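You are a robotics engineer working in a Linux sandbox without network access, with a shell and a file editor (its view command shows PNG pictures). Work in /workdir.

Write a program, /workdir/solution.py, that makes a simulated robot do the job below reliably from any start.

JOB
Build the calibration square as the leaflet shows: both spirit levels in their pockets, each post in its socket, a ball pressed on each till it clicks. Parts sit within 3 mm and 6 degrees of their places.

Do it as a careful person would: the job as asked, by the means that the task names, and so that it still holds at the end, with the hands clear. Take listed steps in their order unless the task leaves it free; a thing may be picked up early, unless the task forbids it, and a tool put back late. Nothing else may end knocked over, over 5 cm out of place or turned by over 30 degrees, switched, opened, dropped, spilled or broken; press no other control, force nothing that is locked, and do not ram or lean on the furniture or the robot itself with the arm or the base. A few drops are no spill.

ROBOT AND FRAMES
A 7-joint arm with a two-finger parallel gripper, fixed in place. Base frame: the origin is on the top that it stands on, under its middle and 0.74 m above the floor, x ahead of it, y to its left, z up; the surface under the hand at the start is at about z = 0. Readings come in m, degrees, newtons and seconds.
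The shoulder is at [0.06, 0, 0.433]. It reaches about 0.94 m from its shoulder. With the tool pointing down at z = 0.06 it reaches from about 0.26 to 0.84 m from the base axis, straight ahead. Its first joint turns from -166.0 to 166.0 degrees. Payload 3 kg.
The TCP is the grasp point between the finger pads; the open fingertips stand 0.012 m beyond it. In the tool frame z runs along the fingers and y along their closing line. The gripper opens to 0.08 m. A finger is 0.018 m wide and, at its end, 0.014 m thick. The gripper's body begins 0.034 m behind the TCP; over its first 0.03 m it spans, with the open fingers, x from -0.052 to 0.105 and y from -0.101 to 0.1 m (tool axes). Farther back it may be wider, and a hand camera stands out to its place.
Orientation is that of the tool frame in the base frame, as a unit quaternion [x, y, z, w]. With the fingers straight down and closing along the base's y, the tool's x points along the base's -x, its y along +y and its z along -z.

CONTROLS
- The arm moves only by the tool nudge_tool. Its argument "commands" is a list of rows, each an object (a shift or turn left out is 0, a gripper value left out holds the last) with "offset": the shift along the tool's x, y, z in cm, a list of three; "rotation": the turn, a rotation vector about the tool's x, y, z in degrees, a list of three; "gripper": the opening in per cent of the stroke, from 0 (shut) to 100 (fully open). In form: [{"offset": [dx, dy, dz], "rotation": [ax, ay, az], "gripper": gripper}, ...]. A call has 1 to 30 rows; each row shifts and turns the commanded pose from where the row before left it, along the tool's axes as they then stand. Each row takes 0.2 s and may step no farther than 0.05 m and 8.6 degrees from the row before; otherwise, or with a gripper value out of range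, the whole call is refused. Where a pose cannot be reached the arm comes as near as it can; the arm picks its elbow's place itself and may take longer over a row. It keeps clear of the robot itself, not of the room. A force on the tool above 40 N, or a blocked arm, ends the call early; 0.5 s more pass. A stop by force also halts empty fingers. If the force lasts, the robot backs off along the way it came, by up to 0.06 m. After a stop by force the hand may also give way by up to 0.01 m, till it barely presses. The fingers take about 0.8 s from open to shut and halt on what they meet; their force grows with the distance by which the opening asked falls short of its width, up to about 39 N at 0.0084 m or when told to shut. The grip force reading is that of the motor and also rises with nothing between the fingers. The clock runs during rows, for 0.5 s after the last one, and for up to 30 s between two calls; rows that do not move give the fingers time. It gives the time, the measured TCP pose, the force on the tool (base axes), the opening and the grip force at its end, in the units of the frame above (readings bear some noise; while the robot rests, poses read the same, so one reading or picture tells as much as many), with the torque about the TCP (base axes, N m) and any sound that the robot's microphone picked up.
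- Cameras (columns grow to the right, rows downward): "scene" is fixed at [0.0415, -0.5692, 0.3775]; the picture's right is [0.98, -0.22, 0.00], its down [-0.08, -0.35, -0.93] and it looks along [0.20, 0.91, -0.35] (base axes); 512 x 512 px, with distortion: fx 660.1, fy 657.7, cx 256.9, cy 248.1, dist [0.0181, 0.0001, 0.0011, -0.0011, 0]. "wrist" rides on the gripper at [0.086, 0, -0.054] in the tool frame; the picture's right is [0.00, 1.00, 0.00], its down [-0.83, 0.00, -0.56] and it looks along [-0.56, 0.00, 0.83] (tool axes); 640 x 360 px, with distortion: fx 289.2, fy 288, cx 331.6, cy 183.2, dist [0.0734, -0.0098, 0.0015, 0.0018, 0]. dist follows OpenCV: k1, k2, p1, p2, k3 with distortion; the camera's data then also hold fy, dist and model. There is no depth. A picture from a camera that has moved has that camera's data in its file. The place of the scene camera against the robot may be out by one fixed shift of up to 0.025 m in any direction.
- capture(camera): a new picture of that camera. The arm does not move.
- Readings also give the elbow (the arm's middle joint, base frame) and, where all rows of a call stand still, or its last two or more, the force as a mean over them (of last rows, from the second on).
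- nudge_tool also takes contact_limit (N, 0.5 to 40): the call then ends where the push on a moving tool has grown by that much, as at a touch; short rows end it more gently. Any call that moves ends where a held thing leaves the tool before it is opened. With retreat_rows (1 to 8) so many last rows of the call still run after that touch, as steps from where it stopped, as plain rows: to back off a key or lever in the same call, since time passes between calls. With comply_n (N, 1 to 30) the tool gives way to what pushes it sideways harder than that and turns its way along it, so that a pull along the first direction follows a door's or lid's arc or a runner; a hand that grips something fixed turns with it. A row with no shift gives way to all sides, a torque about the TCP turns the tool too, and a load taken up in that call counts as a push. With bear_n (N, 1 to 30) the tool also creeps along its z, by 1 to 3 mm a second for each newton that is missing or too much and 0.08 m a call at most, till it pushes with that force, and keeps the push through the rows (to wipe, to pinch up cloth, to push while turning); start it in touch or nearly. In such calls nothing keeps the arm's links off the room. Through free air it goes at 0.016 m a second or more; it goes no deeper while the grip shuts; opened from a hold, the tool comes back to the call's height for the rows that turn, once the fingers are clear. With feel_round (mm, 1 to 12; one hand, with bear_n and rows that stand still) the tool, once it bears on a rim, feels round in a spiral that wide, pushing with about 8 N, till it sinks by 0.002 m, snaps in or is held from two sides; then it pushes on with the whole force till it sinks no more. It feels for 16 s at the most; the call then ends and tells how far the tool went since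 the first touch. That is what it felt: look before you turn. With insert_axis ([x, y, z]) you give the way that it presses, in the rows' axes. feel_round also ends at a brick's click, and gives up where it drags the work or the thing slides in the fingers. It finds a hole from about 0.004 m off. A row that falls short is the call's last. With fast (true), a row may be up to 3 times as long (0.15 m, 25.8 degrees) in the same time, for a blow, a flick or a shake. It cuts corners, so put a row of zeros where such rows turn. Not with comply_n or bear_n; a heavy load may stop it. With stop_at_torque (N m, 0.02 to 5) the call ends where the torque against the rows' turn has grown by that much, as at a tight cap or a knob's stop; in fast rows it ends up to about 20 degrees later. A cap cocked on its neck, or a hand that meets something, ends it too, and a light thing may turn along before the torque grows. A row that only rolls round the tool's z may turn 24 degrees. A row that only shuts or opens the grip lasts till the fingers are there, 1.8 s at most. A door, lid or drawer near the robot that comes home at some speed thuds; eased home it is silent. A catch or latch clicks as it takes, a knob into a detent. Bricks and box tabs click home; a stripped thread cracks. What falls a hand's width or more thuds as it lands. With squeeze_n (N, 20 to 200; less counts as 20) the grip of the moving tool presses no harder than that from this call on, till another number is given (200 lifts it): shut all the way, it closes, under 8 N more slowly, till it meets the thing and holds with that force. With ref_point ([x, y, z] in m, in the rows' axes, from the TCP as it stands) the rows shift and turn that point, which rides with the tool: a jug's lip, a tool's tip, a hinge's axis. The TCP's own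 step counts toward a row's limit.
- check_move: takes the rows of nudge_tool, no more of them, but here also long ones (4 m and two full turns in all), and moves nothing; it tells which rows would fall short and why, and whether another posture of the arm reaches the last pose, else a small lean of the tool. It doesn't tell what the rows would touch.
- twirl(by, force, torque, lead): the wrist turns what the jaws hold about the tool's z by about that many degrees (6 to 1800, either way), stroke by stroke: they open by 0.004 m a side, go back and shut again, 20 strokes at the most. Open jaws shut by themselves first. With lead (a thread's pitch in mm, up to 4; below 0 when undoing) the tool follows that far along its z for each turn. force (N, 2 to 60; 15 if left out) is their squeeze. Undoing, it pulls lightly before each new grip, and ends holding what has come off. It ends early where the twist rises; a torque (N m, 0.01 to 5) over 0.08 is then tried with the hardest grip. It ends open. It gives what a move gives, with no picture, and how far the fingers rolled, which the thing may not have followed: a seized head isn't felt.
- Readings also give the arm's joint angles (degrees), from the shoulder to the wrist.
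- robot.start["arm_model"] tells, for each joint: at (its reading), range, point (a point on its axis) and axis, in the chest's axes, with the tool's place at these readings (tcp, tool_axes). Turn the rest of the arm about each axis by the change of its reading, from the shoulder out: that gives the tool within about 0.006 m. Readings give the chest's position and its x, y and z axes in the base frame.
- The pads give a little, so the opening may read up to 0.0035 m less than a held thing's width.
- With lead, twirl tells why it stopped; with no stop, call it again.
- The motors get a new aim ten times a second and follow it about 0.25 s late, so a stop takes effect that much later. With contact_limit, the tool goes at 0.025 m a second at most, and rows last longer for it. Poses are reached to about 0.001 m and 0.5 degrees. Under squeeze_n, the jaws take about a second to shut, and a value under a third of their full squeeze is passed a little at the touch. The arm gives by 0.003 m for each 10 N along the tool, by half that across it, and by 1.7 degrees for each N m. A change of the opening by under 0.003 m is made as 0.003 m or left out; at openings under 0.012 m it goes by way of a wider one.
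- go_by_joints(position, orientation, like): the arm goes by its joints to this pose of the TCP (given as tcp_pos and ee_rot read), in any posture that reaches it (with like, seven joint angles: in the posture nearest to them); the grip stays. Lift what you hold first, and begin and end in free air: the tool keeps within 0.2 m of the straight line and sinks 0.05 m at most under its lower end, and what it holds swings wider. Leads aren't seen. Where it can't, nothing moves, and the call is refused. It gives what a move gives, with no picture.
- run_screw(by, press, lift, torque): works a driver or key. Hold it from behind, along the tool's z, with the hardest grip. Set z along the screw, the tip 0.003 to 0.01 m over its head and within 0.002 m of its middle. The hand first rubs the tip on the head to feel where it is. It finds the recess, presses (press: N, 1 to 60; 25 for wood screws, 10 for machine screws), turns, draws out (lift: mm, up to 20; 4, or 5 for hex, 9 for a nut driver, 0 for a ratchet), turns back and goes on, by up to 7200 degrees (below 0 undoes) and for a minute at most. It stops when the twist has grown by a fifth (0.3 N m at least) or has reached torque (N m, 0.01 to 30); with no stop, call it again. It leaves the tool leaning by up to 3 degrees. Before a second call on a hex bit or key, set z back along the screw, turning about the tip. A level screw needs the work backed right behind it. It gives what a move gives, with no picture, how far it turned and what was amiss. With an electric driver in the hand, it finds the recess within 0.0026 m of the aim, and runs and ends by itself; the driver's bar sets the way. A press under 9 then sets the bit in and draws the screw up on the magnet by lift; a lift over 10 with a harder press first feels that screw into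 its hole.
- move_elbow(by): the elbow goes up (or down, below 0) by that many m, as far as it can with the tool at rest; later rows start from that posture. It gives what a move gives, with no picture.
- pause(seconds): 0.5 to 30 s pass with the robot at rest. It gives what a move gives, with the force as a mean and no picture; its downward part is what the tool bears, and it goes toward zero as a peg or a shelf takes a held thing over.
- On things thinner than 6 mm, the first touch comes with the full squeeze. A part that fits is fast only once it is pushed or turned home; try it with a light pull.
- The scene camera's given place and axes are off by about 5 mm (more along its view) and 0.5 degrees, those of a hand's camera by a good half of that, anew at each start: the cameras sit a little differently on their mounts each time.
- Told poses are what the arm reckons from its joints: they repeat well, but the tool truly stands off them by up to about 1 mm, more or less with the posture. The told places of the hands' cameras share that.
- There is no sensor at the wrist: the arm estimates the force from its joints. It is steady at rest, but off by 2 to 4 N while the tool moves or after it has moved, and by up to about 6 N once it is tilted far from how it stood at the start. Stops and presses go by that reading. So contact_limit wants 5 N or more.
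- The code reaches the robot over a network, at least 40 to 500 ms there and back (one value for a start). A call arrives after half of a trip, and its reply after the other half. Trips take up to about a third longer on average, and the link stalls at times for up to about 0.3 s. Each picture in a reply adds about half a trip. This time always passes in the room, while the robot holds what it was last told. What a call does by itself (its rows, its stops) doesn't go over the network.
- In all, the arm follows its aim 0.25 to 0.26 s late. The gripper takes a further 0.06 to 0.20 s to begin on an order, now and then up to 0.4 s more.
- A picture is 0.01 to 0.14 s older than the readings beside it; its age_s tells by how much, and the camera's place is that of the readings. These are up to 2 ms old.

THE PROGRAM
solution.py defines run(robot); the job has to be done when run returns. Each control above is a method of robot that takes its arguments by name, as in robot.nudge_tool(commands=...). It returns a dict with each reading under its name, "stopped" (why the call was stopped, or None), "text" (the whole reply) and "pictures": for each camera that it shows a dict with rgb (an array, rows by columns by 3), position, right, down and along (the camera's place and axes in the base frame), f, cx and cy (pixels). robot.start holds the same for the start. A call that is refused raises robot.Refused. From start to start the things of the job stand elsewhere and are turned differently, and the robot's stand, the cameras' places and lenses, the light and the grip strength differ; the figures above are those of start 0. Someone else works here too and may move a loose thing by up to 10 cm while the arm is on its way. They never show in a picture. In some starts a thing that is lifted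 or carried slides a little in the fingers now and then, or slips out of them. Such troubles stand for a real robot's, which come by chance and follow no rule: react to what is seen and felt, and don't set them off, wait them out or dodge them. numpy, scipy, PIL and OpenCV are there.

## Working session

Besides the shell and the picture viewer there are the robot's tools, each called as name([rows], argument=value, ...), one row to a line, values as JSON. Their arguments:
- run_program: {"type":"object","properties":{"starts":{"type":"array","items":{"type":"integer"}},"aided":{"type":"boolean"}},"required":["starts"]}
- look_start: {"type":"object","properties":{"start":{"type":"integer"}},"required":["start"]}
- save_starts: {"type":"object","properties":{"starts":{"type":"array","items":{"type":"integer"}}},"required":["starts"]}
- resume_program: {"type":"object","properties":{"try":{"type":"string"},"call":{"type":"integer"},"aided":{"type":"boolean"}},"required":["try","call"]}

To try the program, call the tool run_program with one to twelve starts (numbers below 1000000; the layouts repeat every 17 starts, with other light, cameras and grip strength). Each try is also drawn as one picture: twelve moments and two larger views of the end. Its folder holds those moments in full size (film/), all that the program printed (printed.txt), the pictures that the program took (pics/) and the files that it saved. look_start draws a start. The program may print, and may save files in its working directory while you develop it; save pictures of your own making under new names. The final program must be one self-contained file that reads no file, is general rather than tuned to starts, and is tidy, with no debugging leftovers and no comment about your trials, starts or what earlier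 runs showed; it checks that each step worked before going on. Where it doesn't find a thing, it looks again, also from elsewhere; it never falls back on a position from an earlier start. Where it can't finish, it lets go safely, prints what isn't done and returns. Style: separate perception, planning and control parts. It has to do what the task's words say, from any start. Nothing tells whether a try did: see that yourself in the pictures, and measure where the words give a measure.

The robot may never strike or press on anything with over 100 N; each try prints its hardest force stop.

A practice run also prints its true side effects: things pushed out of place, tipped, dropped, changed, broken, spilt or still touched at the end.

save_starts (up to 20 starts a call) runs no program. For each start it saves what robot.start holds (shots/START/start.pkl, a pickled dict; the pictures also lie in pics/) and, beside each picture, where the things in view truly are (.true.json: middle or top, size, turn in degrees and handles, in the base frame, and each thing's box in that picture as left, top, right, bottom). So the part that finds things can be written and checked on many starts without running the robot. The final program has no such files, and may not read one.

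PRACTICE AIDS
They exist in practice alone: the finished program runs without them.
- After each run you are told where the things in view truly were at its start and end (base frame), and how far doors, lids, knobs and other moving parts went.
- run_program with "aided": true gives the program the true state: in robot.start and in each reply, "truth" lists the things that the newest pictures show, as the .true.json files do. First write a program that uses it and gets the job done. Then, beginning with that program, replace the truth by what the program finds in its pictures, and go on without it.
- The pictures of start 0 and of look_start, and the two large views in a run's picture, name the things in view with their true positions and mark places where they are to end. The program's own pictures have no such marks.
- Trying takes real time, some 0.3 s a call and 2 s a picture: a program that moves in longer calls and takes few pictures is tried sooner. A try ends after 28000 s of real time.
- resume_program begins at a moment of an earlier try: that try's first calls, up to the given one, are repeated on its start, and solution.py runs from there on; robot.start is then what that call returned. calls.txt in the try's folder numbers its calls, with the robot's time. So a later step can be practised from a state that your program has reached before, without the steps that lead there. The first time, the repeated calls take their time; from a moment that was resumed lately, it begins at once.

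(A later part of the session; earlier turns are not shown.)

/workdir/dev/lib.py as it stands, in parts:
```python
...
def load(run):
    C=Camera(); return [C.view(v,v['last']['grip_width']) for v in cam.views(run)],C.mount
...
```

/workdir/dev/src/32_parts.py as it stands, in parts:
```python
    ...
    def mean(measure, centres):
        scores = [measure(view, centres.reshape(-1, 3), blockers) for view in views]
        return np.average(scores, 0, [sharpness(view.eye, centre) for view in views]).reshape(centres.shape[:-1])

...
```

View /workdir/dev/a.png

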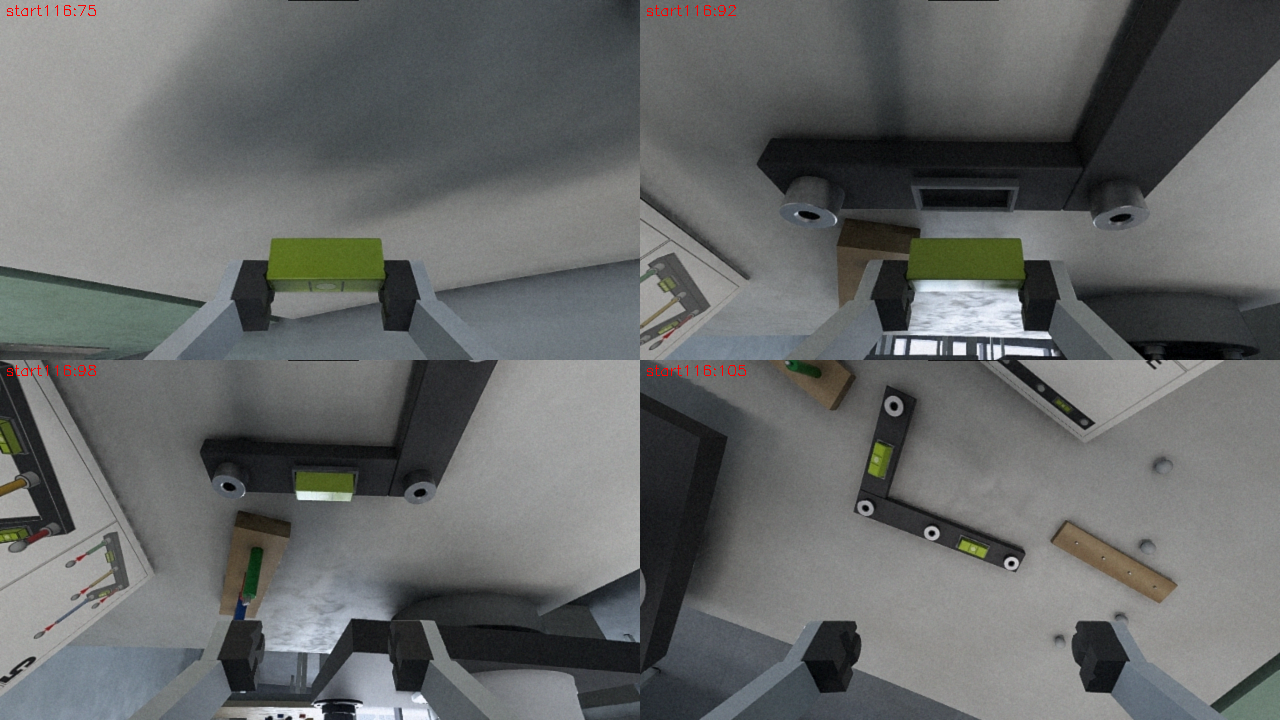

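```bash
cd /workdir/dev; grep -n -i "pocket\|LEVEL" src/10_geometry.py src/20_views.py src/30_finding.py src/32_parts.py | cut -c1-220; python - <<'E'
import pickle
L=pickle.load(open('/workdir/runs/032_start116/log.pkl','rb'))
for i in (94,95,96,97,98):
    print(i,[ (t['name'],t['centre'],t['yaw'],t['tilt']) for t in L[i][2].get('truth') or [] if 'level' in t['name'] or 'frame' in t['name']])
print([t for t in L[94][2]['truth'] if 'frame' in t['name']])
E
```

```text
src/10_geometry.py:1:"""Builds the calibration square: two spirit levels, four posts, four marker balls.
src/10_geometry.py:83:    """A pose whose z axis is `axis` and whose y axis is level."""
src/10_geometry.py:275:POCKETS = (flat_pose(0.1577, 0, BAR_TOP, 0), flat_pose(0, 0.0677, BAR_TOP, np.pi / 2))
src/10_geometry.py:278:POCKET_RIM = Boxes.spanning(((-0.0235, 0.0235), (-0.011, 0.011), (0, RIM_TOP - BAR_TOP)))
src/10_geometry.py:284:    outlines += [Outline(POCKET_RIM.at(pocket).corners()[0, 1::2], "light") for pocket in POCKETS]
src/10_geometry.py:286:    return Thing("frame", "frame", "dark", outlines, sum(sockets + [POCKET_RIM.at(pocket) for pocket in POCKETS], FRAME_BARS))
src/10_geometry.py:322:# A post's origin is on its lower shoulder, a level's and a ball's in the middle; z is up when they are seated.
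src/10_geometry.py:325:LEVEL_HALF = np.array([0.02, 0.0075, 0.0075])
src/10_geometry.py:335:def make_level():
src/10_geometry.py:336:    return Thing("spirit level", "level", "lime", [Outline(rounded_box(LEVEL_HALF, 0.001), "lime")], Boxes([pose()], [LEVEL_HALF]))
src/10_geometry.py:353:        if self.part.kind == "level":
src/10_geometry.py:354:            return 2 * LEVEL_HALF[np.abs(self.offset[1, :3]).argmax()]
src/10_geometry.py:397:        self.levels = [make_level() for _ in POCKETS]
src/10_geometry.py:400:        self.parts = self.levels + list(self.posts.values()) + self.balls
src/10_geometry.py:408:        places = [Place(f"the level in the {arm} arm", self.levels, self.frame, pocket @ pose((LEVEL_HALF[2] + 0.0005) * UP), 0.004)
src/10_geometry.py:409:                  for arm, pocket in zip(("long", "short"), POCKETS)]
src/30_finding.py:15:    """The views' pictures laid out on a level grid and averaged, and how well each cell was seen."""
src/32_parts.py:21:    """The nearest pose in which a post or a level can rest, and how far it may be from that; T if it may be propped on something."""
src/32_parts.py:30:    if part.kind == "level" and abs(T[2, 0]) < (0.8 if alone else 0.1) and (alone or abs(z - floor - LEVEL_HALF[2]) < 0.004):
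src/32_parts.py:32:        return flat_pose(x, y, floor + LEVEL_HALF[2], yaw_of(T)) @ pose(turn=roll * EX), [0.004, 0.004, 0.001, 0, 0, 0.1]
src/32_parts.py:60:    """Points on the coloured faces of a level or a post, and their normals, each as long as its patch is large."""
src/32_parts.py:61:    if part.kind == "level":
src/32_parts.py:63:        return LEVEL_HALF[1] * normals + np.tile([-0.017, -0.012, -0.007, 0.007, 0.012, 0.017], 4)[:, None] * EX, normals
src/32_parts.py:84:    """The pose of a level or a post near `guess`; no support unless the outline is filled with its colour."""
src/32_parts.py:99:    """Sets of poses that a level or a post with its middle near `spot` may have, the likeliest set first."""
src/32_parts.py:100:    level_axes = circle(1.0, 0, count=72)[:36]
src/32_parts.py:102:    if part.kind == "level":
src/32_parts.py:104:        yield [pose_along((*spot[:2], floor + LEVEL_HALF[2]), axis) @ along for axis in level_axes]
src/32_parts.py:108:        yield [pose_along((*spot[:2], floor + POST_RADIUS), axis) @ along for axis in level_axes]
src/32_parts.py:113:    """The best fit of a level or a post whose middle is near `spot`."""
src/32_parts.py:267:def bubble_pose(world, level, views, T):
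src/32_parts.py:268:    """T rolled about the level's length so that z leaves the face with the bubble, or else the face seen least."""
src/32_parts.py:269:    blockers, options = occluders(world, level), [T @ pose(turn=k * np.pi / 2 * EX) for k in (0, 1, -1, 2)]
src/32_parts.py:270:    marks = np.array([(x, y, LEVEL_HALF[2]) for x in (0, -0.013, 0.013) for y in (-0.0012, 0.0012)])
src/32_parts.py:293:    """The pose of a level, a post or a ball near `guess`."""
src/32_parts.py:300:    """T turned so that its z axis shows which side a ball or a level turns up."""
src/32_parts.py:301:    return {"ball": collar_pose, "level": bubble_pose}[part.kind](world, part, views, T) if part.kind != "post" else T
src/32_parts.py:305:    """Finds a level or a post: in the holes that show its colour, or wherever else that colour shows."""
94 [('calibration frame', [0.396, 0.281, 0.016], 8.0, 0), ('spirit level', [0.289, 0.266, 0.041], -81.0, 1), ('spirit level', [0.453, 0.22, 0.026], -173.0, 0)]
95 [('calibration frame', [0.396, 0.281, 0.016], 8.0, 0), ('spirit level', [0.29, 0.267, 0.031], -81.0, 0), ('spirit level', [0.453, 0.22, 0.026], -173.0, 0)]
96 [('calibration frame', [0.396, 0.281, 0.016], 8.0, 0), ('spirit level', [0.287, 0.267, 0.027], -82.0, 19), ('spirit level', [0.453, 0.22, 0.026], -173.0, 0)]
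97 [('calibration frame', [0.396, 0.281, 0.016], 8.0, 0), ('spirit level', [0.287, 0.267, 0.027], -82.0, 19), ('spirit level', [0.453, 0.22, 0.026], -173.0, 0)]
98 [('calibration frame', [0.396, 0.281, 0.016], 8.0, 0), ('spirit level', [0.287, 0.267, 0.027], -82.0, 19), ('spirit level', [0.453, 0.22, 0.026], -173.0, 0)]
[{'name': 'calibration frame', 'centre': [0.396, 0.281, 0.016], 'size': [0.256, 0.171, 0.032], 'yaw': 8.0, 'tilt': 0, 'foot_top_z': [0.0, 0.032]}]
```

```bash
cd /workdir/dev; cat src/32_parts.py
```

```text
# ----- Finding the parts -----

WELL_SEEN = 0.55
BALL_LIKE = 0.4
COLLAR_EVIDENCE = 0.3
STANDING_AXES, TOPPLED_AXES = directions(500)[:24], directions(500)[135:]


def occluders(world, part=None):
    """What may hide a part: all other solids, shrunk so that they do not hide what merely touches them."""
    return STAND + world.solids(part).grown(-0.001)


def best_views(views, point, blockers, count=6):
    """The views that show a point from nearest by."""
    showing = [view for view in views if view.sees(point[None], blockers, border=8)[0]]
    return sorted(showing, key=lambda view: np.linalg.norm(view.eye - point))[:count]


def resting_pose(world, part, T):
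    """The nearest pose in which a post or a level can rest, and how far it may be from that; T if it may be propped on something."""
    x, y, z = T[:3, 3]
    floor, lean = world.floor_under(T[None, :3, 3])[0], lean_of(T)
    alone = clearance(part.body.at(T[None]), STAND + world.solids(part))[0] > 0.006
    if part.kind == "post" and lean < np.radians(8):
        heights = np.array([SPIGOT, POST_BOARD_TOP, SOCKET_TOP, SOCKET_TOP + SPIGOT])
        return pose((x, y, heights[np.abs(heights - z).argmin()])), [0.004, 0.004, 0.001, 0.012, 0.012, 0]
    if part.kind == "post" and (alone or (abs(lean - np.pi / 2) < np.radians(5) and abs(z - floor - POST_RADIUS) < 0.004)):
        return pose_along((x, y, floor + POST_RADIUS), T[:3, 2] * (1, 1, 0)), [0.004, 0.004, 0.001, 0.01, 0.01, 0.1]
    if part.kind == "level" and abs(T[2, 0]) < (0.8 if alone else 0.1) and (alone or abs(z - floor - LEVEL_HALF[2]) < 0.004):
        roll = np.round(np.arctan2(T[2, 1], T[2, 2]) / (np.pi / 2)) * np.pi / 2
        return flat_pose(x, y, floor + LEVEL_HALF[2], yaw_of(T)) @ pose(turn=roll * EX), [0.004, 0.004, 0.001, 0, 0, 0.1]
    return T, [0.003, 0.003, 0.003, 0.1, 0.1, 0.1]


def blob_rays(view, colour):
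    """The rays through the middles of the patches of one colour."""
    _, _, stats, middles = cv2.connectedComponentsWithStats(view.mask(colour).astype(np.uint8))
    middles = middles[1:][stats[1:, cv2.CC_STAT_AREA] >= 8]
    return view.rays(middles) if len(middles) else np.zeros((0, 3))


def coloured_spots(views, colour, blockers):
    """Places near the table that show a colour in two views or more, those seen most often first."""
    rays, points = [(view.eye, blob_rays(view, colour)) for view in views], [np.zeros((0, 3))]
    for (eye_a, rays_a), (eye_b, rays_b) in combinations(rays, 2):
        meeting, miss = meeting_points(eye_a, rays_a[:, None], eye_b, rays_b[None])
        points.append(meeting[(miss < 0.008) & (meeting[..., 2] > -0.008) & (meeting[..., 2] < 0.15)])
    points, spots = np.vstack(points), []
    points = points[blockers.distance(points) > 0.008]
    while len(points) and len(spots) < 5:
        close = np.linalg.norm(points[:, None] - points, axis=2) < 0.014
        group = close[close.sum(1).argmax()]
        spots.append(np.median(points[group], axis=0))
        points = points[~group]
    return spots


def painted_surface(part):
    """Points on the coloured faces of a level or a post, and their normals, each as long as its patch is large."""
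    if part.kind == "level":
        normals = np.repeat([EY, -EY, UP, -UP], 6, axis=0)
        return LEVEL_HALF[1] * normals + np.tile([-0.017, -0.012, -0.007, 0.007, 0.012, 0.017], 4)[:, None] * EX, normals
    length, round_ = POST_LENGTH[part.colour], circle(1.0, 0, count=6)
    points = [POST_RADIUS * round_ + share * length * UP for share in (0.1, 0.3, 0.5, 0.7, 0.9)] + [0.0042 * round_ + length * UP]
    return np.vstack(points), np.vstack(5 * [round_ * length / 0.013] + [np.tile(UP, (6, 1))])


def colour_fill(views, part, poses, blockers):
    """For each pose, the share of the part that shows its colour. Faces seen at a slant count little, for they mirror the room."""
    poses = np.asarray(poses)
    points, normals = (vectors @ np.swapaxes(poses[:, :3, :3], 1, 2) for vectors in painted_surface(part))
    points += poses[:, None, :3, 3]
    hits, seen = 0.15, 0.5
    for view in views:
        weight = np.maximum((unit(normals) * unit(view.eye - points)).sum(2), 0) ** 3 * np.linalg.norm(normals, axis=2)
        weight[weight > 0] *= view.sees(points[weight > 0], blockers)
        hits = hits + (weight * sample(view.mask(part.colour), view.project(points))).sum(1)
        seen = seen + weight.sum(1)
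    return hits / seen


def fit_coloured(world, part, views, guess, reaches=(6, 4, 2.5, 2), least_fill=0.14):
    """The pose of a level or a post near `guess`; no support unless the outline is filled with its colour."""
    start, spread = resting_pose(world, part, guess)
    fit = fit_outlines(views, part.outlines[:1], start, spread, occluders(world, part), reaches)
    return fit if colour_fill(views, part, [fit.pose], occluders(world, part))[0] > least_fill else Fit(guess, 0.0, fit.seen)


def post_holes(world):
    """The mouths of the frame's sockets and of the post board's holes."""
    holes = [apply(world.frame.pose, (*socket, SOCKET_TOP)) for socket in SOCKETS.values()]
    if world.post_board.pose is not None:
        holes += [apply(world.post_board.pose, (x, 0, POST_BOARD_TOP)) for x in BOARD_STATIONS]
    return np.array(holes)


def likely_poses(world, part, spot):
    """Sets of poses that a level or a post with its middle near `spot` may have, the likeliest set first."""
    level_axes = circle(1.0, 0, count=72)[:36]
    floor = world.floor_under(spot[None])[0]
    if part.kind == "level":
        along = pose(turn=-np.pi / 2 * EY)
        yield [pose_along((*spot[:2], floor + LEVEL_HALF[2]), axis) @ along for axis in level_axes]
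    else:
        along = pose(-POST_LENGTH[part.colour] / 2 * UP)
        yield [pose(min(post_holes(world), key=lambda hole: np.linalg.norm(hole - spot)))]
        yield [pose_along((*spot[:2], floor + POST_RADIUS), axis) @ along for axis in level_axes]
    yield [pose_along(spot, axis) @ along for axis in directions(1200)[:600]]


def fit_at_spot(world, part, views, spot):
    """The best fit of a level or a post whose middle is near `spot`."""
    blockers, best = occluders(world, part), Fit(None, 0.0, 0.0)
    for handicap, poses in zip((0, 0.08, 0.16), likely_poses(world, part, spot)):
        fill = colour_fill(views, part, poses, blockers)
        if fill.max() > 0.4 and best.support < 0.75:
            fit = fit_coloured(world, part, views, poses[fill.argmax()], (8, 6, 4, 2.5, 2), 0.5)
            best = fit if fit.support - handicap > best.support else best
    if part.kind == "post" and best.support and lean_of(best.pose) > np.radians(45):
        ends = (best.pose, best.pose @ pose(POST_LENGTH[part.colour] * UP, np.pi * EY))
        best = best._replace(pose=max(ends, key=lambda T: steel_contrast(views, part, T, blockers)))
    elif part.kind == "post" and best.support:
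        beside_hole = fit_coloured(world, part, views, shifted(best.pose, SPIGOT * UP), (8, 6, 4, 2.5, 2), 0.5)
        best = beside_hole if beside_hole.support > best.support + 0.04 else best
    return best


def steel_contrast(views, post, T, blockers):
    """The mean contrast along the outlines of a post's spigot and pin, which tells its two ends apart."""
    contrasts = [edge_offsets(view, shade, view.project(apply(T, points)), normals, 1.0)[1] for view in views
                 for shade, _, points, normals in list(visible_contours(view, post.outlines, T, blockers))[1:] if len(points)]
    return np.minimum(np.concatenate(contrasts), 4 * EDGE_CONTRAST).mean() if contrasts else 0.0


def edge_directions(flat):
    """The edges of a laid-out picture as complex numbers whose angle is twice their direction."""
    flat = cv2.GaussianBlur(np.log(flat + 8), (0, 0), 0.6)
    slope = cv2.Sobel(flat, -1, 1, 0, scale=1 / 8) + 1j * cv2.Sobel(flat, -1, 0, 1, scale=1 / 8)
    return (slope ** 2 / (np.abs(slope) + 1e-6) / (np.abs(slope) + 0.025)).mean(2)


def round_spots(world, views):
    """Places on the table, the boards and the frame that are ringed by edges as a ball is, the roundest first."""
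    cell, spots = 0.002, []
    patch = ground_grid((0, 0), 0.02, cell, 0)
    offset = patch[..., 1] + 1j * patch[..., 0]
    ring = np.exp(-((np.abs(offset) - BALL_RADIUS - 0.0005) / 0.002) ** 2)
    kernel = ring * np.exp(2j * np.angle(offset)) / ring.sum()
    for place, reach, floor in ((world.frame, 0.8, 0.0), (world.frame, 0.25, BAR_TOP),
                                (world.ball_board, 0.12, BALL_BOARD_TOP), (world.post_board, 0.12, POST_BOARD_TOP)):
        if place.pose is not None:
            grid = ground_grid(place.pose[:3, 3], reach, cell, floor + BALL_HEIGHT)
            edges, weights = mosaic(views, lambda view: view.rgb, grid, world.tall_solids(), edge_directions)
            roundness = sum(cv2.filter2D(take(edges).astype(np.float32), -1, take(kernel).astype(np.float32)) for take in (np.real, np.imag))
            peaks = (roundness == cv2.dilate(roundness, np.ones((7, 7)))) & (roundness > 0.1) & (weights > 0.1)
            points = grid[peaks]
            borne = (floor == 0) | (place.body.at(place.pose).distance(points) < BALL_HEIGHT + 0.0005)
            free = borne & (world.floor_under(points) <= floor) & (world.solids(world.ball_board, world.post_board).distance(points) > 0.004)
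            spots += zip(roundness[peaks][free], points[free])
    return [spot for _, spot in sorted(spots, key=lambda item: -item[0])[:40]]


def across_sight(view, centres):
    """For each centre: the ray to it, and two unit vectors across that ray."""
    ray = unit(centres - view.eye)[:, None]
    right = unit(np.cross(ray, UP + 1e-6 * EX))
    return ray, right, np.cross(right, ray)


def ball_shading(view, centres, blockers):
    """How well the picture round each centre matches a grey ball lit from above, over its own soft shadow."""
    u, v = ground_grid((0, 0), 1.8, 0.2, 0).reshape(-1, 3).T[:2]
    u, v = u[np.hypot(u, v) < 1.85], v[np.hypot(u, v) < 1.85]
    ray, right, above = across_sight(view, centres)
    across = u[:, None] * right + v[:, None] * above
    height = across[..., 2] - ray[..., 2] * np.sqrt(np.maximum(1 - u * u - v * v, 0))
    to_floor = across - ray * (across[..., 2:] + BALL_HEIGHT / BALL_RADIUS) / np.minimum(ray[..., 2:], -0.1)
    inside = np.clip((1.08 - np.hypot(u, v)) / 0.16, 0, 1)
    expected = inside * (0.71 + 0.36 * height) + (1 - inside) * (1 - 1.1 / (to_floor ** 2).sum(2) ** 2)
    points = centres[:, None] + BALL_RADIUS * across
    rgb = sample(view.rgb, view.project(points))
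    light = rgb.mean(2)
    usual = np.percentile(light[:, inside == 1], 70, axis=1, keepdims=True)
    black, grey = light < 0.4 * usual, (np.ptp(rgb, axis=2) < 0.17 * light + 4) & (rgb[..., 1] < 1.05 * light + 2)
    middle = len(centres) // 2
    behind = centres[middle] + 0.9 * BALL_RADIUS * to_floor[middle]
    shown = view.sees(points[middle], blockers) & ((inside == 1) | ~blockers.hide(view.eye, behind))
    weight = shown * (grey | (inside == 1)) * ~black + 1e-9
    a, b = (values - np.average(values, 1, weight, keepdims=True) for values in (light, expected))
    match = (weight * a * b).sum(1) / np.sqrt((weight * (a * a + (0.025 * usual) ** 2)).sum(1) * (weight * b * b).sum(1) + 1e-9)
    plain = (grey | black)[:, inside == 1].mean(1) - np.maximum(black[:, inside == 1].mean(1) - 0.35, 0)
    return match * plain ** 2 * (usual[:, 0] > 0.25 * WHITE)


def ball_rim(view, centres, blockers):
    """For each centre, how much of a ball's outline round it lies on a sharp edge."""
    _, right, above = across_sight(view, centres)
    ring = circle(BALL_RADIUS, 0, count=64)
    points = centres[:, None] + ring[:, :1] * right + ring[:, 1:2] * above
    pixels = view.project(points)
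    outward = unit(pixels - pixels.mean(1, keepdims=True))
    step = sum(weight * sample(view.rgb, pixels + offset * outward) for offset, weight in ((-3, -0.5), (-1, 1.5), (1, -1.5), (3, 0.5)))
    contrast = np.sqrt((step.reshape(len(centres), -1, 4, 3).mean(2) ** 2).mean(2))
    shown = view.sees(points[len(centres) // 2], blockers).reshape(-1, 4).all(1)
    return np.clip(contrast / EDGE_CONTRAST - 0.4, 0, 1) @ shown / max(shown.sum(), len(shown) / 2)


def fit_ball(world, ball, views, guess):
    """Where a ball rests near `guess`, by its shading and its rim. The support is how much more it is like a ball there than beside."""
    blockers, centre = occluders(world, ball), guess[:3, 3]

    def mean(measure, centres):
        scores = [measure(view, centres.reshape(-1, 3), blockers) for view in views]
        return np.average(scores, 0, [sharpness(view.eye, centre) for view in views]).reshape(centres.shape[:-1])

    centres = ground_grid(centre, 0.008, 0.0005, centre[2])
    shading = zoom(mean(ball_shading, centres[::4, ::4]), len(centres) / len(centres[::4]), order=1)
    centre = centres.reshape(-1, 3)[(shading + mean(ball_rim, centres)).argmax()]
    around = np.insert(circle(0.011, centre[2], centre[:2], 16), 8, centre, axis=0)
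    likeness = (mean(ball_shading, around) + mean(ball_rim, around)) / 2
    return Fit(shifted(guess, centre - guess[:3, 3]), likeness[8] - max(0.0, np.delete(likeness, 8).max()) / 2, 1.0)


def collar_cover(across, ray, axes):
    """For each axis of a ball, which lines of sight meet its collar first. They run along `ray` and pass its centre by `across`."""
    off, along, slant = (across ** 2).sum(2), np.moveaxis(across @ axes.T, 2, 0), (axes @ ray)[:, None, None] + 1e-6
    ends = (-BALL_HEIGHT - along) / slant, (-COLLAR_ROOT - along) / slant
    half = np.sqrt(np.maximum((along * slant) ** 2 - (1 - slant ** 2) * (off - along ** 2 - COLLAR_RADIUS ** 2), 0))
    enter = np.maximum(np.minimum(*ends), (along * slant - half) / (1 - slant ** 2))
    leave = np.minimum(np.maximum(*ends), (along * slant + half) / (1 - slant ** 2))
    ball = np.where(off < BALL_RADIUS ** 2, -np.sqrt(np.abs(BALL_RADIUS ** 2 - off)), np.inf)
    return (enter < np.minimum(leave, ball)).astype(np.float32)


def collar_evidence(world, ball, view, centre):
    """For each toppled axis, how well the small dark patches round a ball match its collar, leaving out where a standing one shows."""
    cell, (ray, right, above) = 0.0006, (vectors[0, 0] for vectors in across_sight(view, centre[None]))
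    across = ground_grid((0, 0), 0.017, cell, 0) @ [right, above, ray]
    off, points = np.linalg.norm(across, axis=2), (centre + across).reshape(-1, 3)
    before_dark = (STAND + FRAME_BARS.at(world.frame.pose) + view.fingers).grown(0.001).hide(view.eye, points + 0.05 * ray)
    shown = view.sees(points, occluders(world, ball)) & ((off.ravel() < BALL_RADIUS) | ~before_dark)
    light = sample(view.shade("light"), view.project(centre + across))
    around = cv2.morphologyEx(light, cv2.MORPH_CLOSE, cv2.getStructuringElement(cv2.MORPH_ELLIPSE, (9, 9)))
    black = (off < BALL_RADIUS) * 3 * (0.5 - light / max(np.percentile(light[off < 0.008], 70), 1))
    dark = gaussian_filter(np.maximum(1 - light / np.maximum(around, 1), black).clip(0, 0.7), 1)
    blur = np.hypot(1, 1.2 * np.linalg.norm(view.eye - centre) / view.focal[0] / cell)
    expected = 0.6 * gaussian_filter(collar_cover(across, ray, TOPPLED_AXES), (0, blur, blur))
    standing = gaussian_filter(collar_cover(across, ray, STANDING_AXES).max(0), 2)
    weight = shown.reshape(off.shape) * np.maximum(1 - 2 * standing, 0) * (cell / 0.001) ** 2
    return (weight * expected * (dark - 0.04 - 0.3 * expected)).sum((1, 2))


def collar_pose(world, ball, views, T):
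    """T turned to where the views show the ball's collar. If they show none, it lies as in T if they allow that, or else it stands."""
    centre = T[:3, 3]
    votes = np.array([collar_evidence(world, ball, view, centre) for view in views])
    plain_denials = np.minimum(votes + 0.5, 0)
    evidence = np.average(votes + 3 * plain_denials, 0, [sharpness(view.eye, centre) for view in views])
    among_pins = centre[2] > BALL_BOARD_TOP + BALL_HEIGHT / 2
    if evidence.max() > COLLAR_EVIDENCE * (3 if among_pins else 1):
        return pose_along(centre, TOPPLED_AXES[evidence.argmax()])
    as_before = TOPPLED_AXES @ T[:3, 2] > np.cos(np.radians(10))
    return T if (evidence[as_before] > -COLLAR_EVIDENCE).any() else pose(centre)


def bubble_pose(world, level, views, T):
    """T rolled about the level's length so that z leaves the face with the bubble, or else the face seen least."""
    blockers, options = occluders(world, level), [T @ pose(turn=k * np.pi / 2 * EX) for k in (0, 1, -1, 2)]
    marks = np.array([(x, y, LEVEL_HALF[2]) for x in (0, -0.013, 0.013) for y in (-0.0012, 0.0012)])
    scores = []
    for option in options:
        points, score = apply(option, marks), 0.0
        for view in views:
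            facing = unit(view.eye - points[0]) @ option[:3, 2]
            if facing > 0.3 and view.sees(points, blockers).all():
                rgb = sample(view.rgb, view.project(points))
                paleness = rgb[:, 2] / (rgb[:, 1] + 1)
                score += (paleness[:2].mean() - paleness[2:].mean() - 0.08) * facing * sharpness(view.eye, points[0])
        scores.append(score)
    return options[int(np.argmax(scores))]


def fit_raised_ball(world, ball, views, guess):
    """The pose of a ball on a post near `guess`; no support unless its outline is filled with grey."""
    fit = fit_outlines(views, ball.outlines[:1], guess, [0.002] * 3 + [0] * 3, occluders(world, ball), (4, 2.5, 2))
    inside = fit.pose[:3, 3] + 0.7 * BALL_RADIUS * directions(80)
    rgb = np.vstack([sample(view.rgb, view.project(inside[view.sees(inside, occluders(world, ball))])) for view in views])
    return fit if (np.ptp(rgb, axis=1) < 0.25 * rgb.mean(1) + 4).sum() > 0.85 * len(rgb) else fit._replace(support=0.0)


def fit_part(world, part, views, guess):
    """The pose of a level, a post or a ball near `guess`."""
    if part.kind != "ball":
        return fit_coloured(world, part, views, guess)
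    return (fit_raised_ball if guess[2, 3] > SOCKET_TOP + POST_LENGTH["red"] else fit_ball)(world, part, views, guess)


def turned_as_seen(world, part, views, T):
    """T turned so that its z axis shows which side a ball or a level turns up."""
    return {"ball": collar_pose, "level": bubble_pose}[part.kind](world, part, views, T) if part.kind != "post" else T


def find_coloured(world, part, views):
    """Finds a level or a post: in the holes that show its colour, or wherever else that colour shows."""
    blockers, fits = occluders(world, part), []
    spots = coloured_spots(views, part.colour, blockers.grown(-0.008) + world.tall_solids())
    if part.kind == "post":
        holes = post_holes(world)
        fill = colour_fill(views, part, [pose(hole) for hole in holes], blockers)
        spots = [hole + POST_LENGTH[part.colour] / 2 * UP for hole in holes[fill > 0.4]] + spots
    for spot in spots:
        showing = best_views(views, spot, blockers)
        if len(showing) >= 2 and not any(fit.support > 0.75 for fit in fits):
            fits.append(fit_at_spot(world, part, showing, spot))
    fits = [fit for fit in fits if fit.support > WELL_SEEN and blockers.distance(part.body.at(fit.pose).poses[:1, :3, 3])[0] > 0]
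    if fits:
        T = best_fit(fits).pose
        part.pose = turned_as_seen(world, part, best_views(views, T[:3, 3], blockers), T)


def find_balls(world, wanted, views):
    found = []
    for spot in round_spots(world, views):
        showing = best_views(views, spot, occluders(world), 4)
        if len(showing) >= 2 and np.linalg.norm(showing[0].eye - spot) < 0.55 and within_reach(spot[None])[0]:
            found.append((fit_ball(world, wanted[0], showing, pose(spot)), showing))
    for fit, showing in sorted(found, key=lambda item: -item[0].support):
        vacant = world.solids(world.ball_board, world.post_board).distance(fit.pose[None, :3, 3])[0] > 0.005
        if wanted and vacant and fit.support > BALL_LIKE:
            ball = wanted.pop(0)
            ball.pose = collar_pose(world, ball, showing, fit.pose)


def within_reach(points):
    """Whether these places on the table are neither too far for the arm nor well under its stand."""
    covered = Boxes(STAND.poses[:1], STAND.halves[:1] + (-0.03, -0.03, 1)).distance(points) == 0
    return (np.linalg.norm(points - SHOULDER, axis=1) < 1.02) & ~covered
```

```bash
cd /workdir/dev; sed -n 265,322p src/10_geometry.py; cat > lv.py <<'E'
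# level insertions: true miss vs tilt
import pickle,sys,glob,re,numpy as np
from scipy.spatial.transform import Rotation as R
np.set_printoptions(precision=1,suppress=True,linewidth=170)
rows=[]
for d in sorted(sum([glob.glob(f'/workdir/runs/{a}_*') for a in sys.argv[1:]],[])):
    try: T=open(d+'/trace.txt').read().splitlines(); L=pickle.load(open(d+'/log.pkl','rb'))
    except Exception as e: continue
    if not L[0][2].get('truth'): continue
    for j,l in enumerate(T):
        if ' _insert off' in l and j+1<len(T) and ('-> the level in' in T[j+1] or 'level does not seem' in T[j+1]):
            i=int(l.split()[0]); r=L[i][2]; tcp=np.array(r['tcp_pos']); Rt=R.from_quat(r['ee_rot']).as_matrix()
            def lev(k):
                c=[t for t in L[k][2]['truth'] if 'level' in t['name'] and np.linalg.norm(np.array(t['centre'])-tcp)<.04]
                return c[0] if c else None
            a=lev(i); b=next((lev(k) for k in range(i+3,i,-1) if L[k][2].get('truth') and lev(k)),None)
            if not a or not b: continue
            off=np.array(re.findall(r'-?\d+\.\d*',l.split('off')[1].split('F')[0]),float)
            fw=Rt[:,0]*(1,1,0); fw/=np.linalg.norm(fw); side=np.cross((0,0,1),fw)
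            m=(np.array(a['centre'])-b['centre'])*1e3
            sups=[float(x.split('sup')[1].split()[0]) for x in T[max(0,j-7):j] if 'track frame' in x]
            rows.append((d[14:],i,np.degrees(np.arcsin(Rt[2,0])),r['grip_width']*1e3,m@fw,m@side,m[2],off[2],bool(r['stopped']),b['tilt'],sups[-1] if sups else 0))
pickle.dump(rows,open('lv.pkl','wb'))
print(len(rows))
for r in sorted(rows,key=lambda r:r[2]):
    if r[2]<-5 or r[2]>22 or abs(r[4])>1.6 or abs(r[5])>1.6 or r[9]>1 or r[7]>1.5: print('%s %d tilt %.0f w %.0f  fw %.1f side %.1f z %.0f offz %.1f stop %d endtilt %d sup %.2f'%r)
A=np.array([r[2:8] for r in rows])
for lo,hi in ((-40,-12),(-12,-4),(-4,4),(4,12),(12,22),(22,60)):
    k=(A[:,0]>=lo)&(A[:,0]<hi)
    if k.any(): print(lo,hi,k.sum(),'fw',A[k,2].mean().round(1),A[k,2].std().round(1),'side',A[k,3].mean().round(1),A[k,3].std().round(1),'z',A[k,4].mean().round(1),'offz',A[k,5].mean().round(1),A[k,5].std().round(1))
E
OMP_NUM_THREADS=1 python lv.py 025 026 027 028 031 032
```

```text
    def bottom_at(self, T):
        return min(apply(T, outline.points)[:, 2].min() for outline in self.outlines)

    def forget(self):
        self.last_seen, self.pose, self.place = self.middle, None, None


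# The frame's origin is on the table under the corner socket; x runs along the long arm.
BAR_TOP, RIM_TOP, SOCKET_TOP = 0.018, 0.025, 0.032
SOCKETS = {"red": (0, 0), "yellow": (0.095, 0), "blue": (0, 0.135), "green": (0.22, 0)}
POCKETS = (flat_pose(0.1577, 0, BAR_TOP, 0), flat_pose(0, 0.0677, BAR_TOP, np.pi / 2))
FRAME_BARS = Boxes.spanning(((-0.018, 0.238), (-0.018, 0.018), (0, BAR_TOP)), ((-0.018, 0.018), (-0.018, 0.153), (0, BAR_TOP)))
BAR_OUTLINES = [Outline(corners, "dark") for corners in FRAME_BARS.corners()]
POCKET_RIM = Boxes.spanning(((-0.0235, 0.0235), (-0.011, 0.011), (0, RIM_TOP - BAR_TOP)))


def make_frame():
    outlines = [Outline(circle(radius, SOCKET_TOP, centre), shade)
                for centre in SOCKETS.values() for radius, shade in ((0.0042, "dark"), (0.011, "light"))]
    outlines += [Outline(POCKET_RIM.at(pocket).corners()[0, 1::2], "light") for pocket in POCKETS]
    sockets = [cylinder_boxes(0.011, BAR_TOP, SOCKET_TOP).at(pose((x, y, 0))) for x, y in SOCKETS.values()]
    return Thing("frame", "frame", "dark", outlines, sum(sockets + [POCKET_RIM.at(pocket) for pocket in POCKETS], FRAME_BARS))


# A board's origin is on the table under its middle; it has four holes or pins in a row.
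POST_BOARD_TOP, BALL_BOARD_TOP = 0.02, 0.012
BOARD_STATIONS = (-0.075, -0.025, 0.025, 0.075)


def make_board(name, half_width, top, pin_height):
    plank = Boxes.spanning(((-0.105, 0.105), (-half_width, half_width), (0, top)))
    pins = [cylinder_boxes(0.0022, top, top + pin_height).at(pose((x, 0, 0))) for x in BOARD_STATIONS if pin_height]
    return Thing(name, "board", "wood", [Outline(plank.corners()[0], "wood")], sum(pins, plank))


# The leaflet's origin is where the middle of its page would meet the table; it leans back toward y and the wall.
LEAFLET_SLOPE, LEAFLET_WIDTH, LEAFLET_START, LEAFLET_END = np.radians(60), 0.42, 0.0075, 0.3045


def make_leaflet():
    slope, half = pose(turn=LEAFLET_SLOPE * EX), LEAFLET_WIDTH / 2
    page = apply(slope, [(x, y, 0) for x in (-half, half) for y in (LEAFLET_START, LEAFLET_END)])
    panel = Boxes.spanning(((-half, half), (0.004, LEAFLET_END), (-0.006, 0))).at(slope)
    return Thing("leaflet", "leaflet", "light", [Outline(page, "any")], panel + Boxes.spanning(((-half, half), (0.11, 0.2), (0, 0.18))))


def wall_behind(leaflet):
    """The room in which the wall may stand: behind the leaflet, somewhat askew to it, and clear of the robot's stand."""
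    slab, stand = Boxes.spanning(((-1.2, 1.2), (0, 0.6), (-0.1, 1.2))), STAND.corners().reshape(-1, 3)
    for distance in (0.24, 0.28, 0.32):
        walls = [slab.at(leaflet @ flat_pose(0, distance, 0, yaw)) for yaw in np.radians(np.arange(-14, 15))]
        walls = [wall for wall in walls if wall.distance(stand).min() > 0.03]
        if walls:
            return walls[0] + walls[-1]
    return Boxes()


# A post's origin is on its lower shoulder, a level's and a ball's in the middle; z is up when they are seated.
135
032_start116 95 tilt -20 w 39  fw 3.0 side -0.5 z 4 offz 2.7 stop 1 endtilt 19 sup 0.46
031_start99 93 tilt -19 w 39  fw 6.1 side 0.4 z 3 offz 2.9 stop 1 endtilt 54 sup 0.35
027_start82 92 tilt -18 w 39  fw -0.1 side -1.0 z 3 offz 1.1 stop 1 endtilt 0 sup 0.34
026_start65 144 tilt -18 w 39  fw 1.8 side -1.3 z 4 offz 2.7 stop 1 endtilt 0 sup 0.42
032_start116 60 tilt -15 w 39  fw 0.0 side 0.0 z 1 offz 0.2 stop 0 endtilt 0 sup 0.33
026_start65 109 tilt -14 w 39  fw 0.1 side 1.0 z 3 offz 2.3 stop 1 endtilt 0 sup 0.32
031_start99 58 tilt -14 w 39  fw 0.0 side 0.0 z 3 offz 1.7 stop 1 endtilt 0 sup 0.33
025_start42 55 tilt -9 w 14  fw -1.0 side 0.2 z 1 offz 1.3 stop 0 endtilt 0 sup 0.76
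032_start112 190 tilt -8 w 14  fw 0.0 side 0.0 z 3 offz 2.0 stop 1 endtilt 0 sup 0.63
031_start100 91 tilt -8 w 39  fw 0.0 side 0.0 z 2 offz 0.5 stop 0 endtilt 0 sup 0.53
027_start76 54 tilt -8 w 14  fw -1.0 side 0.2 z 1 offz 0.4 stop 0 endtilt 0 sup 0.83
025_start59 54 tilt -8 w 14  fw 0.0 side 0.0 z 0 offz 0.5 stop 0 endtilt 0 sup 0.73
028_start93 56 tilt -8 w 14  fw -0.8 side 1.2 z 3 offz 2.4 stop 1 endtilt 0 sup 0.75
025_start61 52 tilt -8 w 14  fw -1.0 side -0.0 z 3 offz 3.0 stop 1 endtilt 0 sup 0.66
028_start95 51 tilt -8 w 14  fw -0.0 side 1.0 z 3 offz 1.3 stop 0 endtilt 0 sup 0.73
032_start117 91 tilt -8 w 39  fw 0.0 side 0.0 z 3 offz 1.3 stop 0 endtilt 0 sup 0.46
026_start66 88 tilt -8 w 39  fw 1.0 side -0.3 z 3 offz 0.8 stop 1 endtilt 0 sup 0.46
027_start83 90 tilt -8 w 39  fw 0.0 side 0.0 z 2 offz 0.7 stop 0 endtilt 0 sup 0.45
031_start106 86 tilt -7 w 39  fw 2.2 side -0.5 z 4 offz 1.8 stop 0 endtilt 0 sup 0.49
026_start72 104 tilt -7 w 39  fw 1.2 side -0.7 z 3 offz 1.2 stop 0 endtilt 0 sup 0.50
028_start89 90 tilt -7 w 39  fw 1.0 side 0.2 z 3 offz 1.1 stop 0 endtilt 0 sup 0.45
027_start82 58 tilt -7 w 39  fw 0.0 side 0.0 z 1 offz 0.5 stop 0 endtilt 0 sup 0.36
027_start85 66 tilt -7 w 39  fw 0.0 side 0.0 z 3 offz 1.8 stop 1 endtilt 0 sup 0.50
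032_start110 106 tilt -1 w 14  fw -1.2 side -0.8 z 3 offz 1.8 stop 1 endtilt 0 sup 0.81
032_start112 90 tilt -0 w 14  fw -0.0 side 1.0 z 3 offz 3.2 stop 1 endtilt 0 sup 0.77
027_start79 84 tilt -0 w 14  fw -1.2 side -0.7 z 3 offz 2.2 stop 0 endtilt 0 sup 0.71
027_start80 51 tilt 0 w 14  fw -0.9 side -0.3 z 3 offz 2.1 stop 1 endtilt 0 sup 0.88
028_start94 150 tilt 0 w 14  fw -1.3 side -0.5 z 3 offz 2.1 stop 1 endtilt 0 sup 0.73
031_start107 280 tilt 1 w 14  fw -1.0 side 0.2 z 3 offz 2.4 stop 1 endtilt 0 sup 0.67
027_start79 57 tilt 7 w 14  fw 0.0 side 0.0 z 2 offz 1.7 stop 1 endtilt 0 sup 0.78
032_start111 50 tilt 8 w 14  fw 0.0 side 0.0 z 3 offz 3.0 stop 1 endtilt 0 sup 0.80
032_start108 257 tilt 8 w 39  fw 0.0 side 0.0 z 2 offz 1.7 stop 0 endtilt 0 sup 0.59
027_start81 48 tilt 8 w 14  fw -0.4 side -0.9 z 3 offz 1.6 stop 1 endtilt 0 sup 0.94
026_start72 72 tilt 9 w 14  fw 0.0 side 0.0 z 3 offz 2.6 stop 1 endtilt 0 sup 0.92
032_start107 130 tilt 20 w 39  fw -0.1 side -1.0 z 3 offz 1.6 stop 0 endtilt 0 sup 0.70
028_start91 54 tilt 22 w 14  fw 0.7 side -0.7 z 0 offz 0.6 stop 1 endtilt 0 sup 0.98
028_start93 87 tilt 25 w 14  fw 0.0 side 0.0 z 1 offz 0.1 stop 0 endtilt 0 sup 0.82
032_start110 137 tilt 25 w 14  fw 0.0 side 0.0 z 3 offz 1.9 stop 1 endtilt 0 sup 0.78
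026_start68 50 tilt 25 w 39  fw -1.2 side 1.9 z 3 offz 0.7 stop 0 endtilt 0 sup 0.80
028_start68 50 tilt 25 w 39  fw 0.0 side 0.0 z 3 offz 1.0 stop 0 endtilt 0 sup 0.74
025_start59 85 tilt 26 w 14  fw -1.0 side 0.2 z 3 offz 1.4 stop 0 endtilt 0 sup 0.80
025_start42 87 tilt 30 w 14  fw 1.0 side -0.2 z 2 offz 0.2 stop 0 endtilt 0 sup 0.84
026_start68 102 tilt 44 w 14  fw -1.4 side -0.4 z 2 offz 0.3 stop 0 endtilt 0 sup 0.78
-40 -12 7 fw 1.5 2.1 side -0.2 0.7 z 3.0 offz 1.9 0.9
-12 -4 16 fw 0.1 0.9 side 0.1 0.4 z 2.4 offz 1.3 0.7
-4 4 59 fw -0.1 0.5 side -0.0 0.4 z 1.3 offz 0.5 0.8
4 12 30 fw -0.1 0.2 side 0.1 0.4 z 1.3 offz 0.5 0.9
12 22 15 fw -0.0 0.5 side -0.3 0.4 z 1.9 offz 0.4 0.6
22 60 8 fw -0.2 0.8 side 0.1 0.7 z 2.1 offz 0.8 0.6
```

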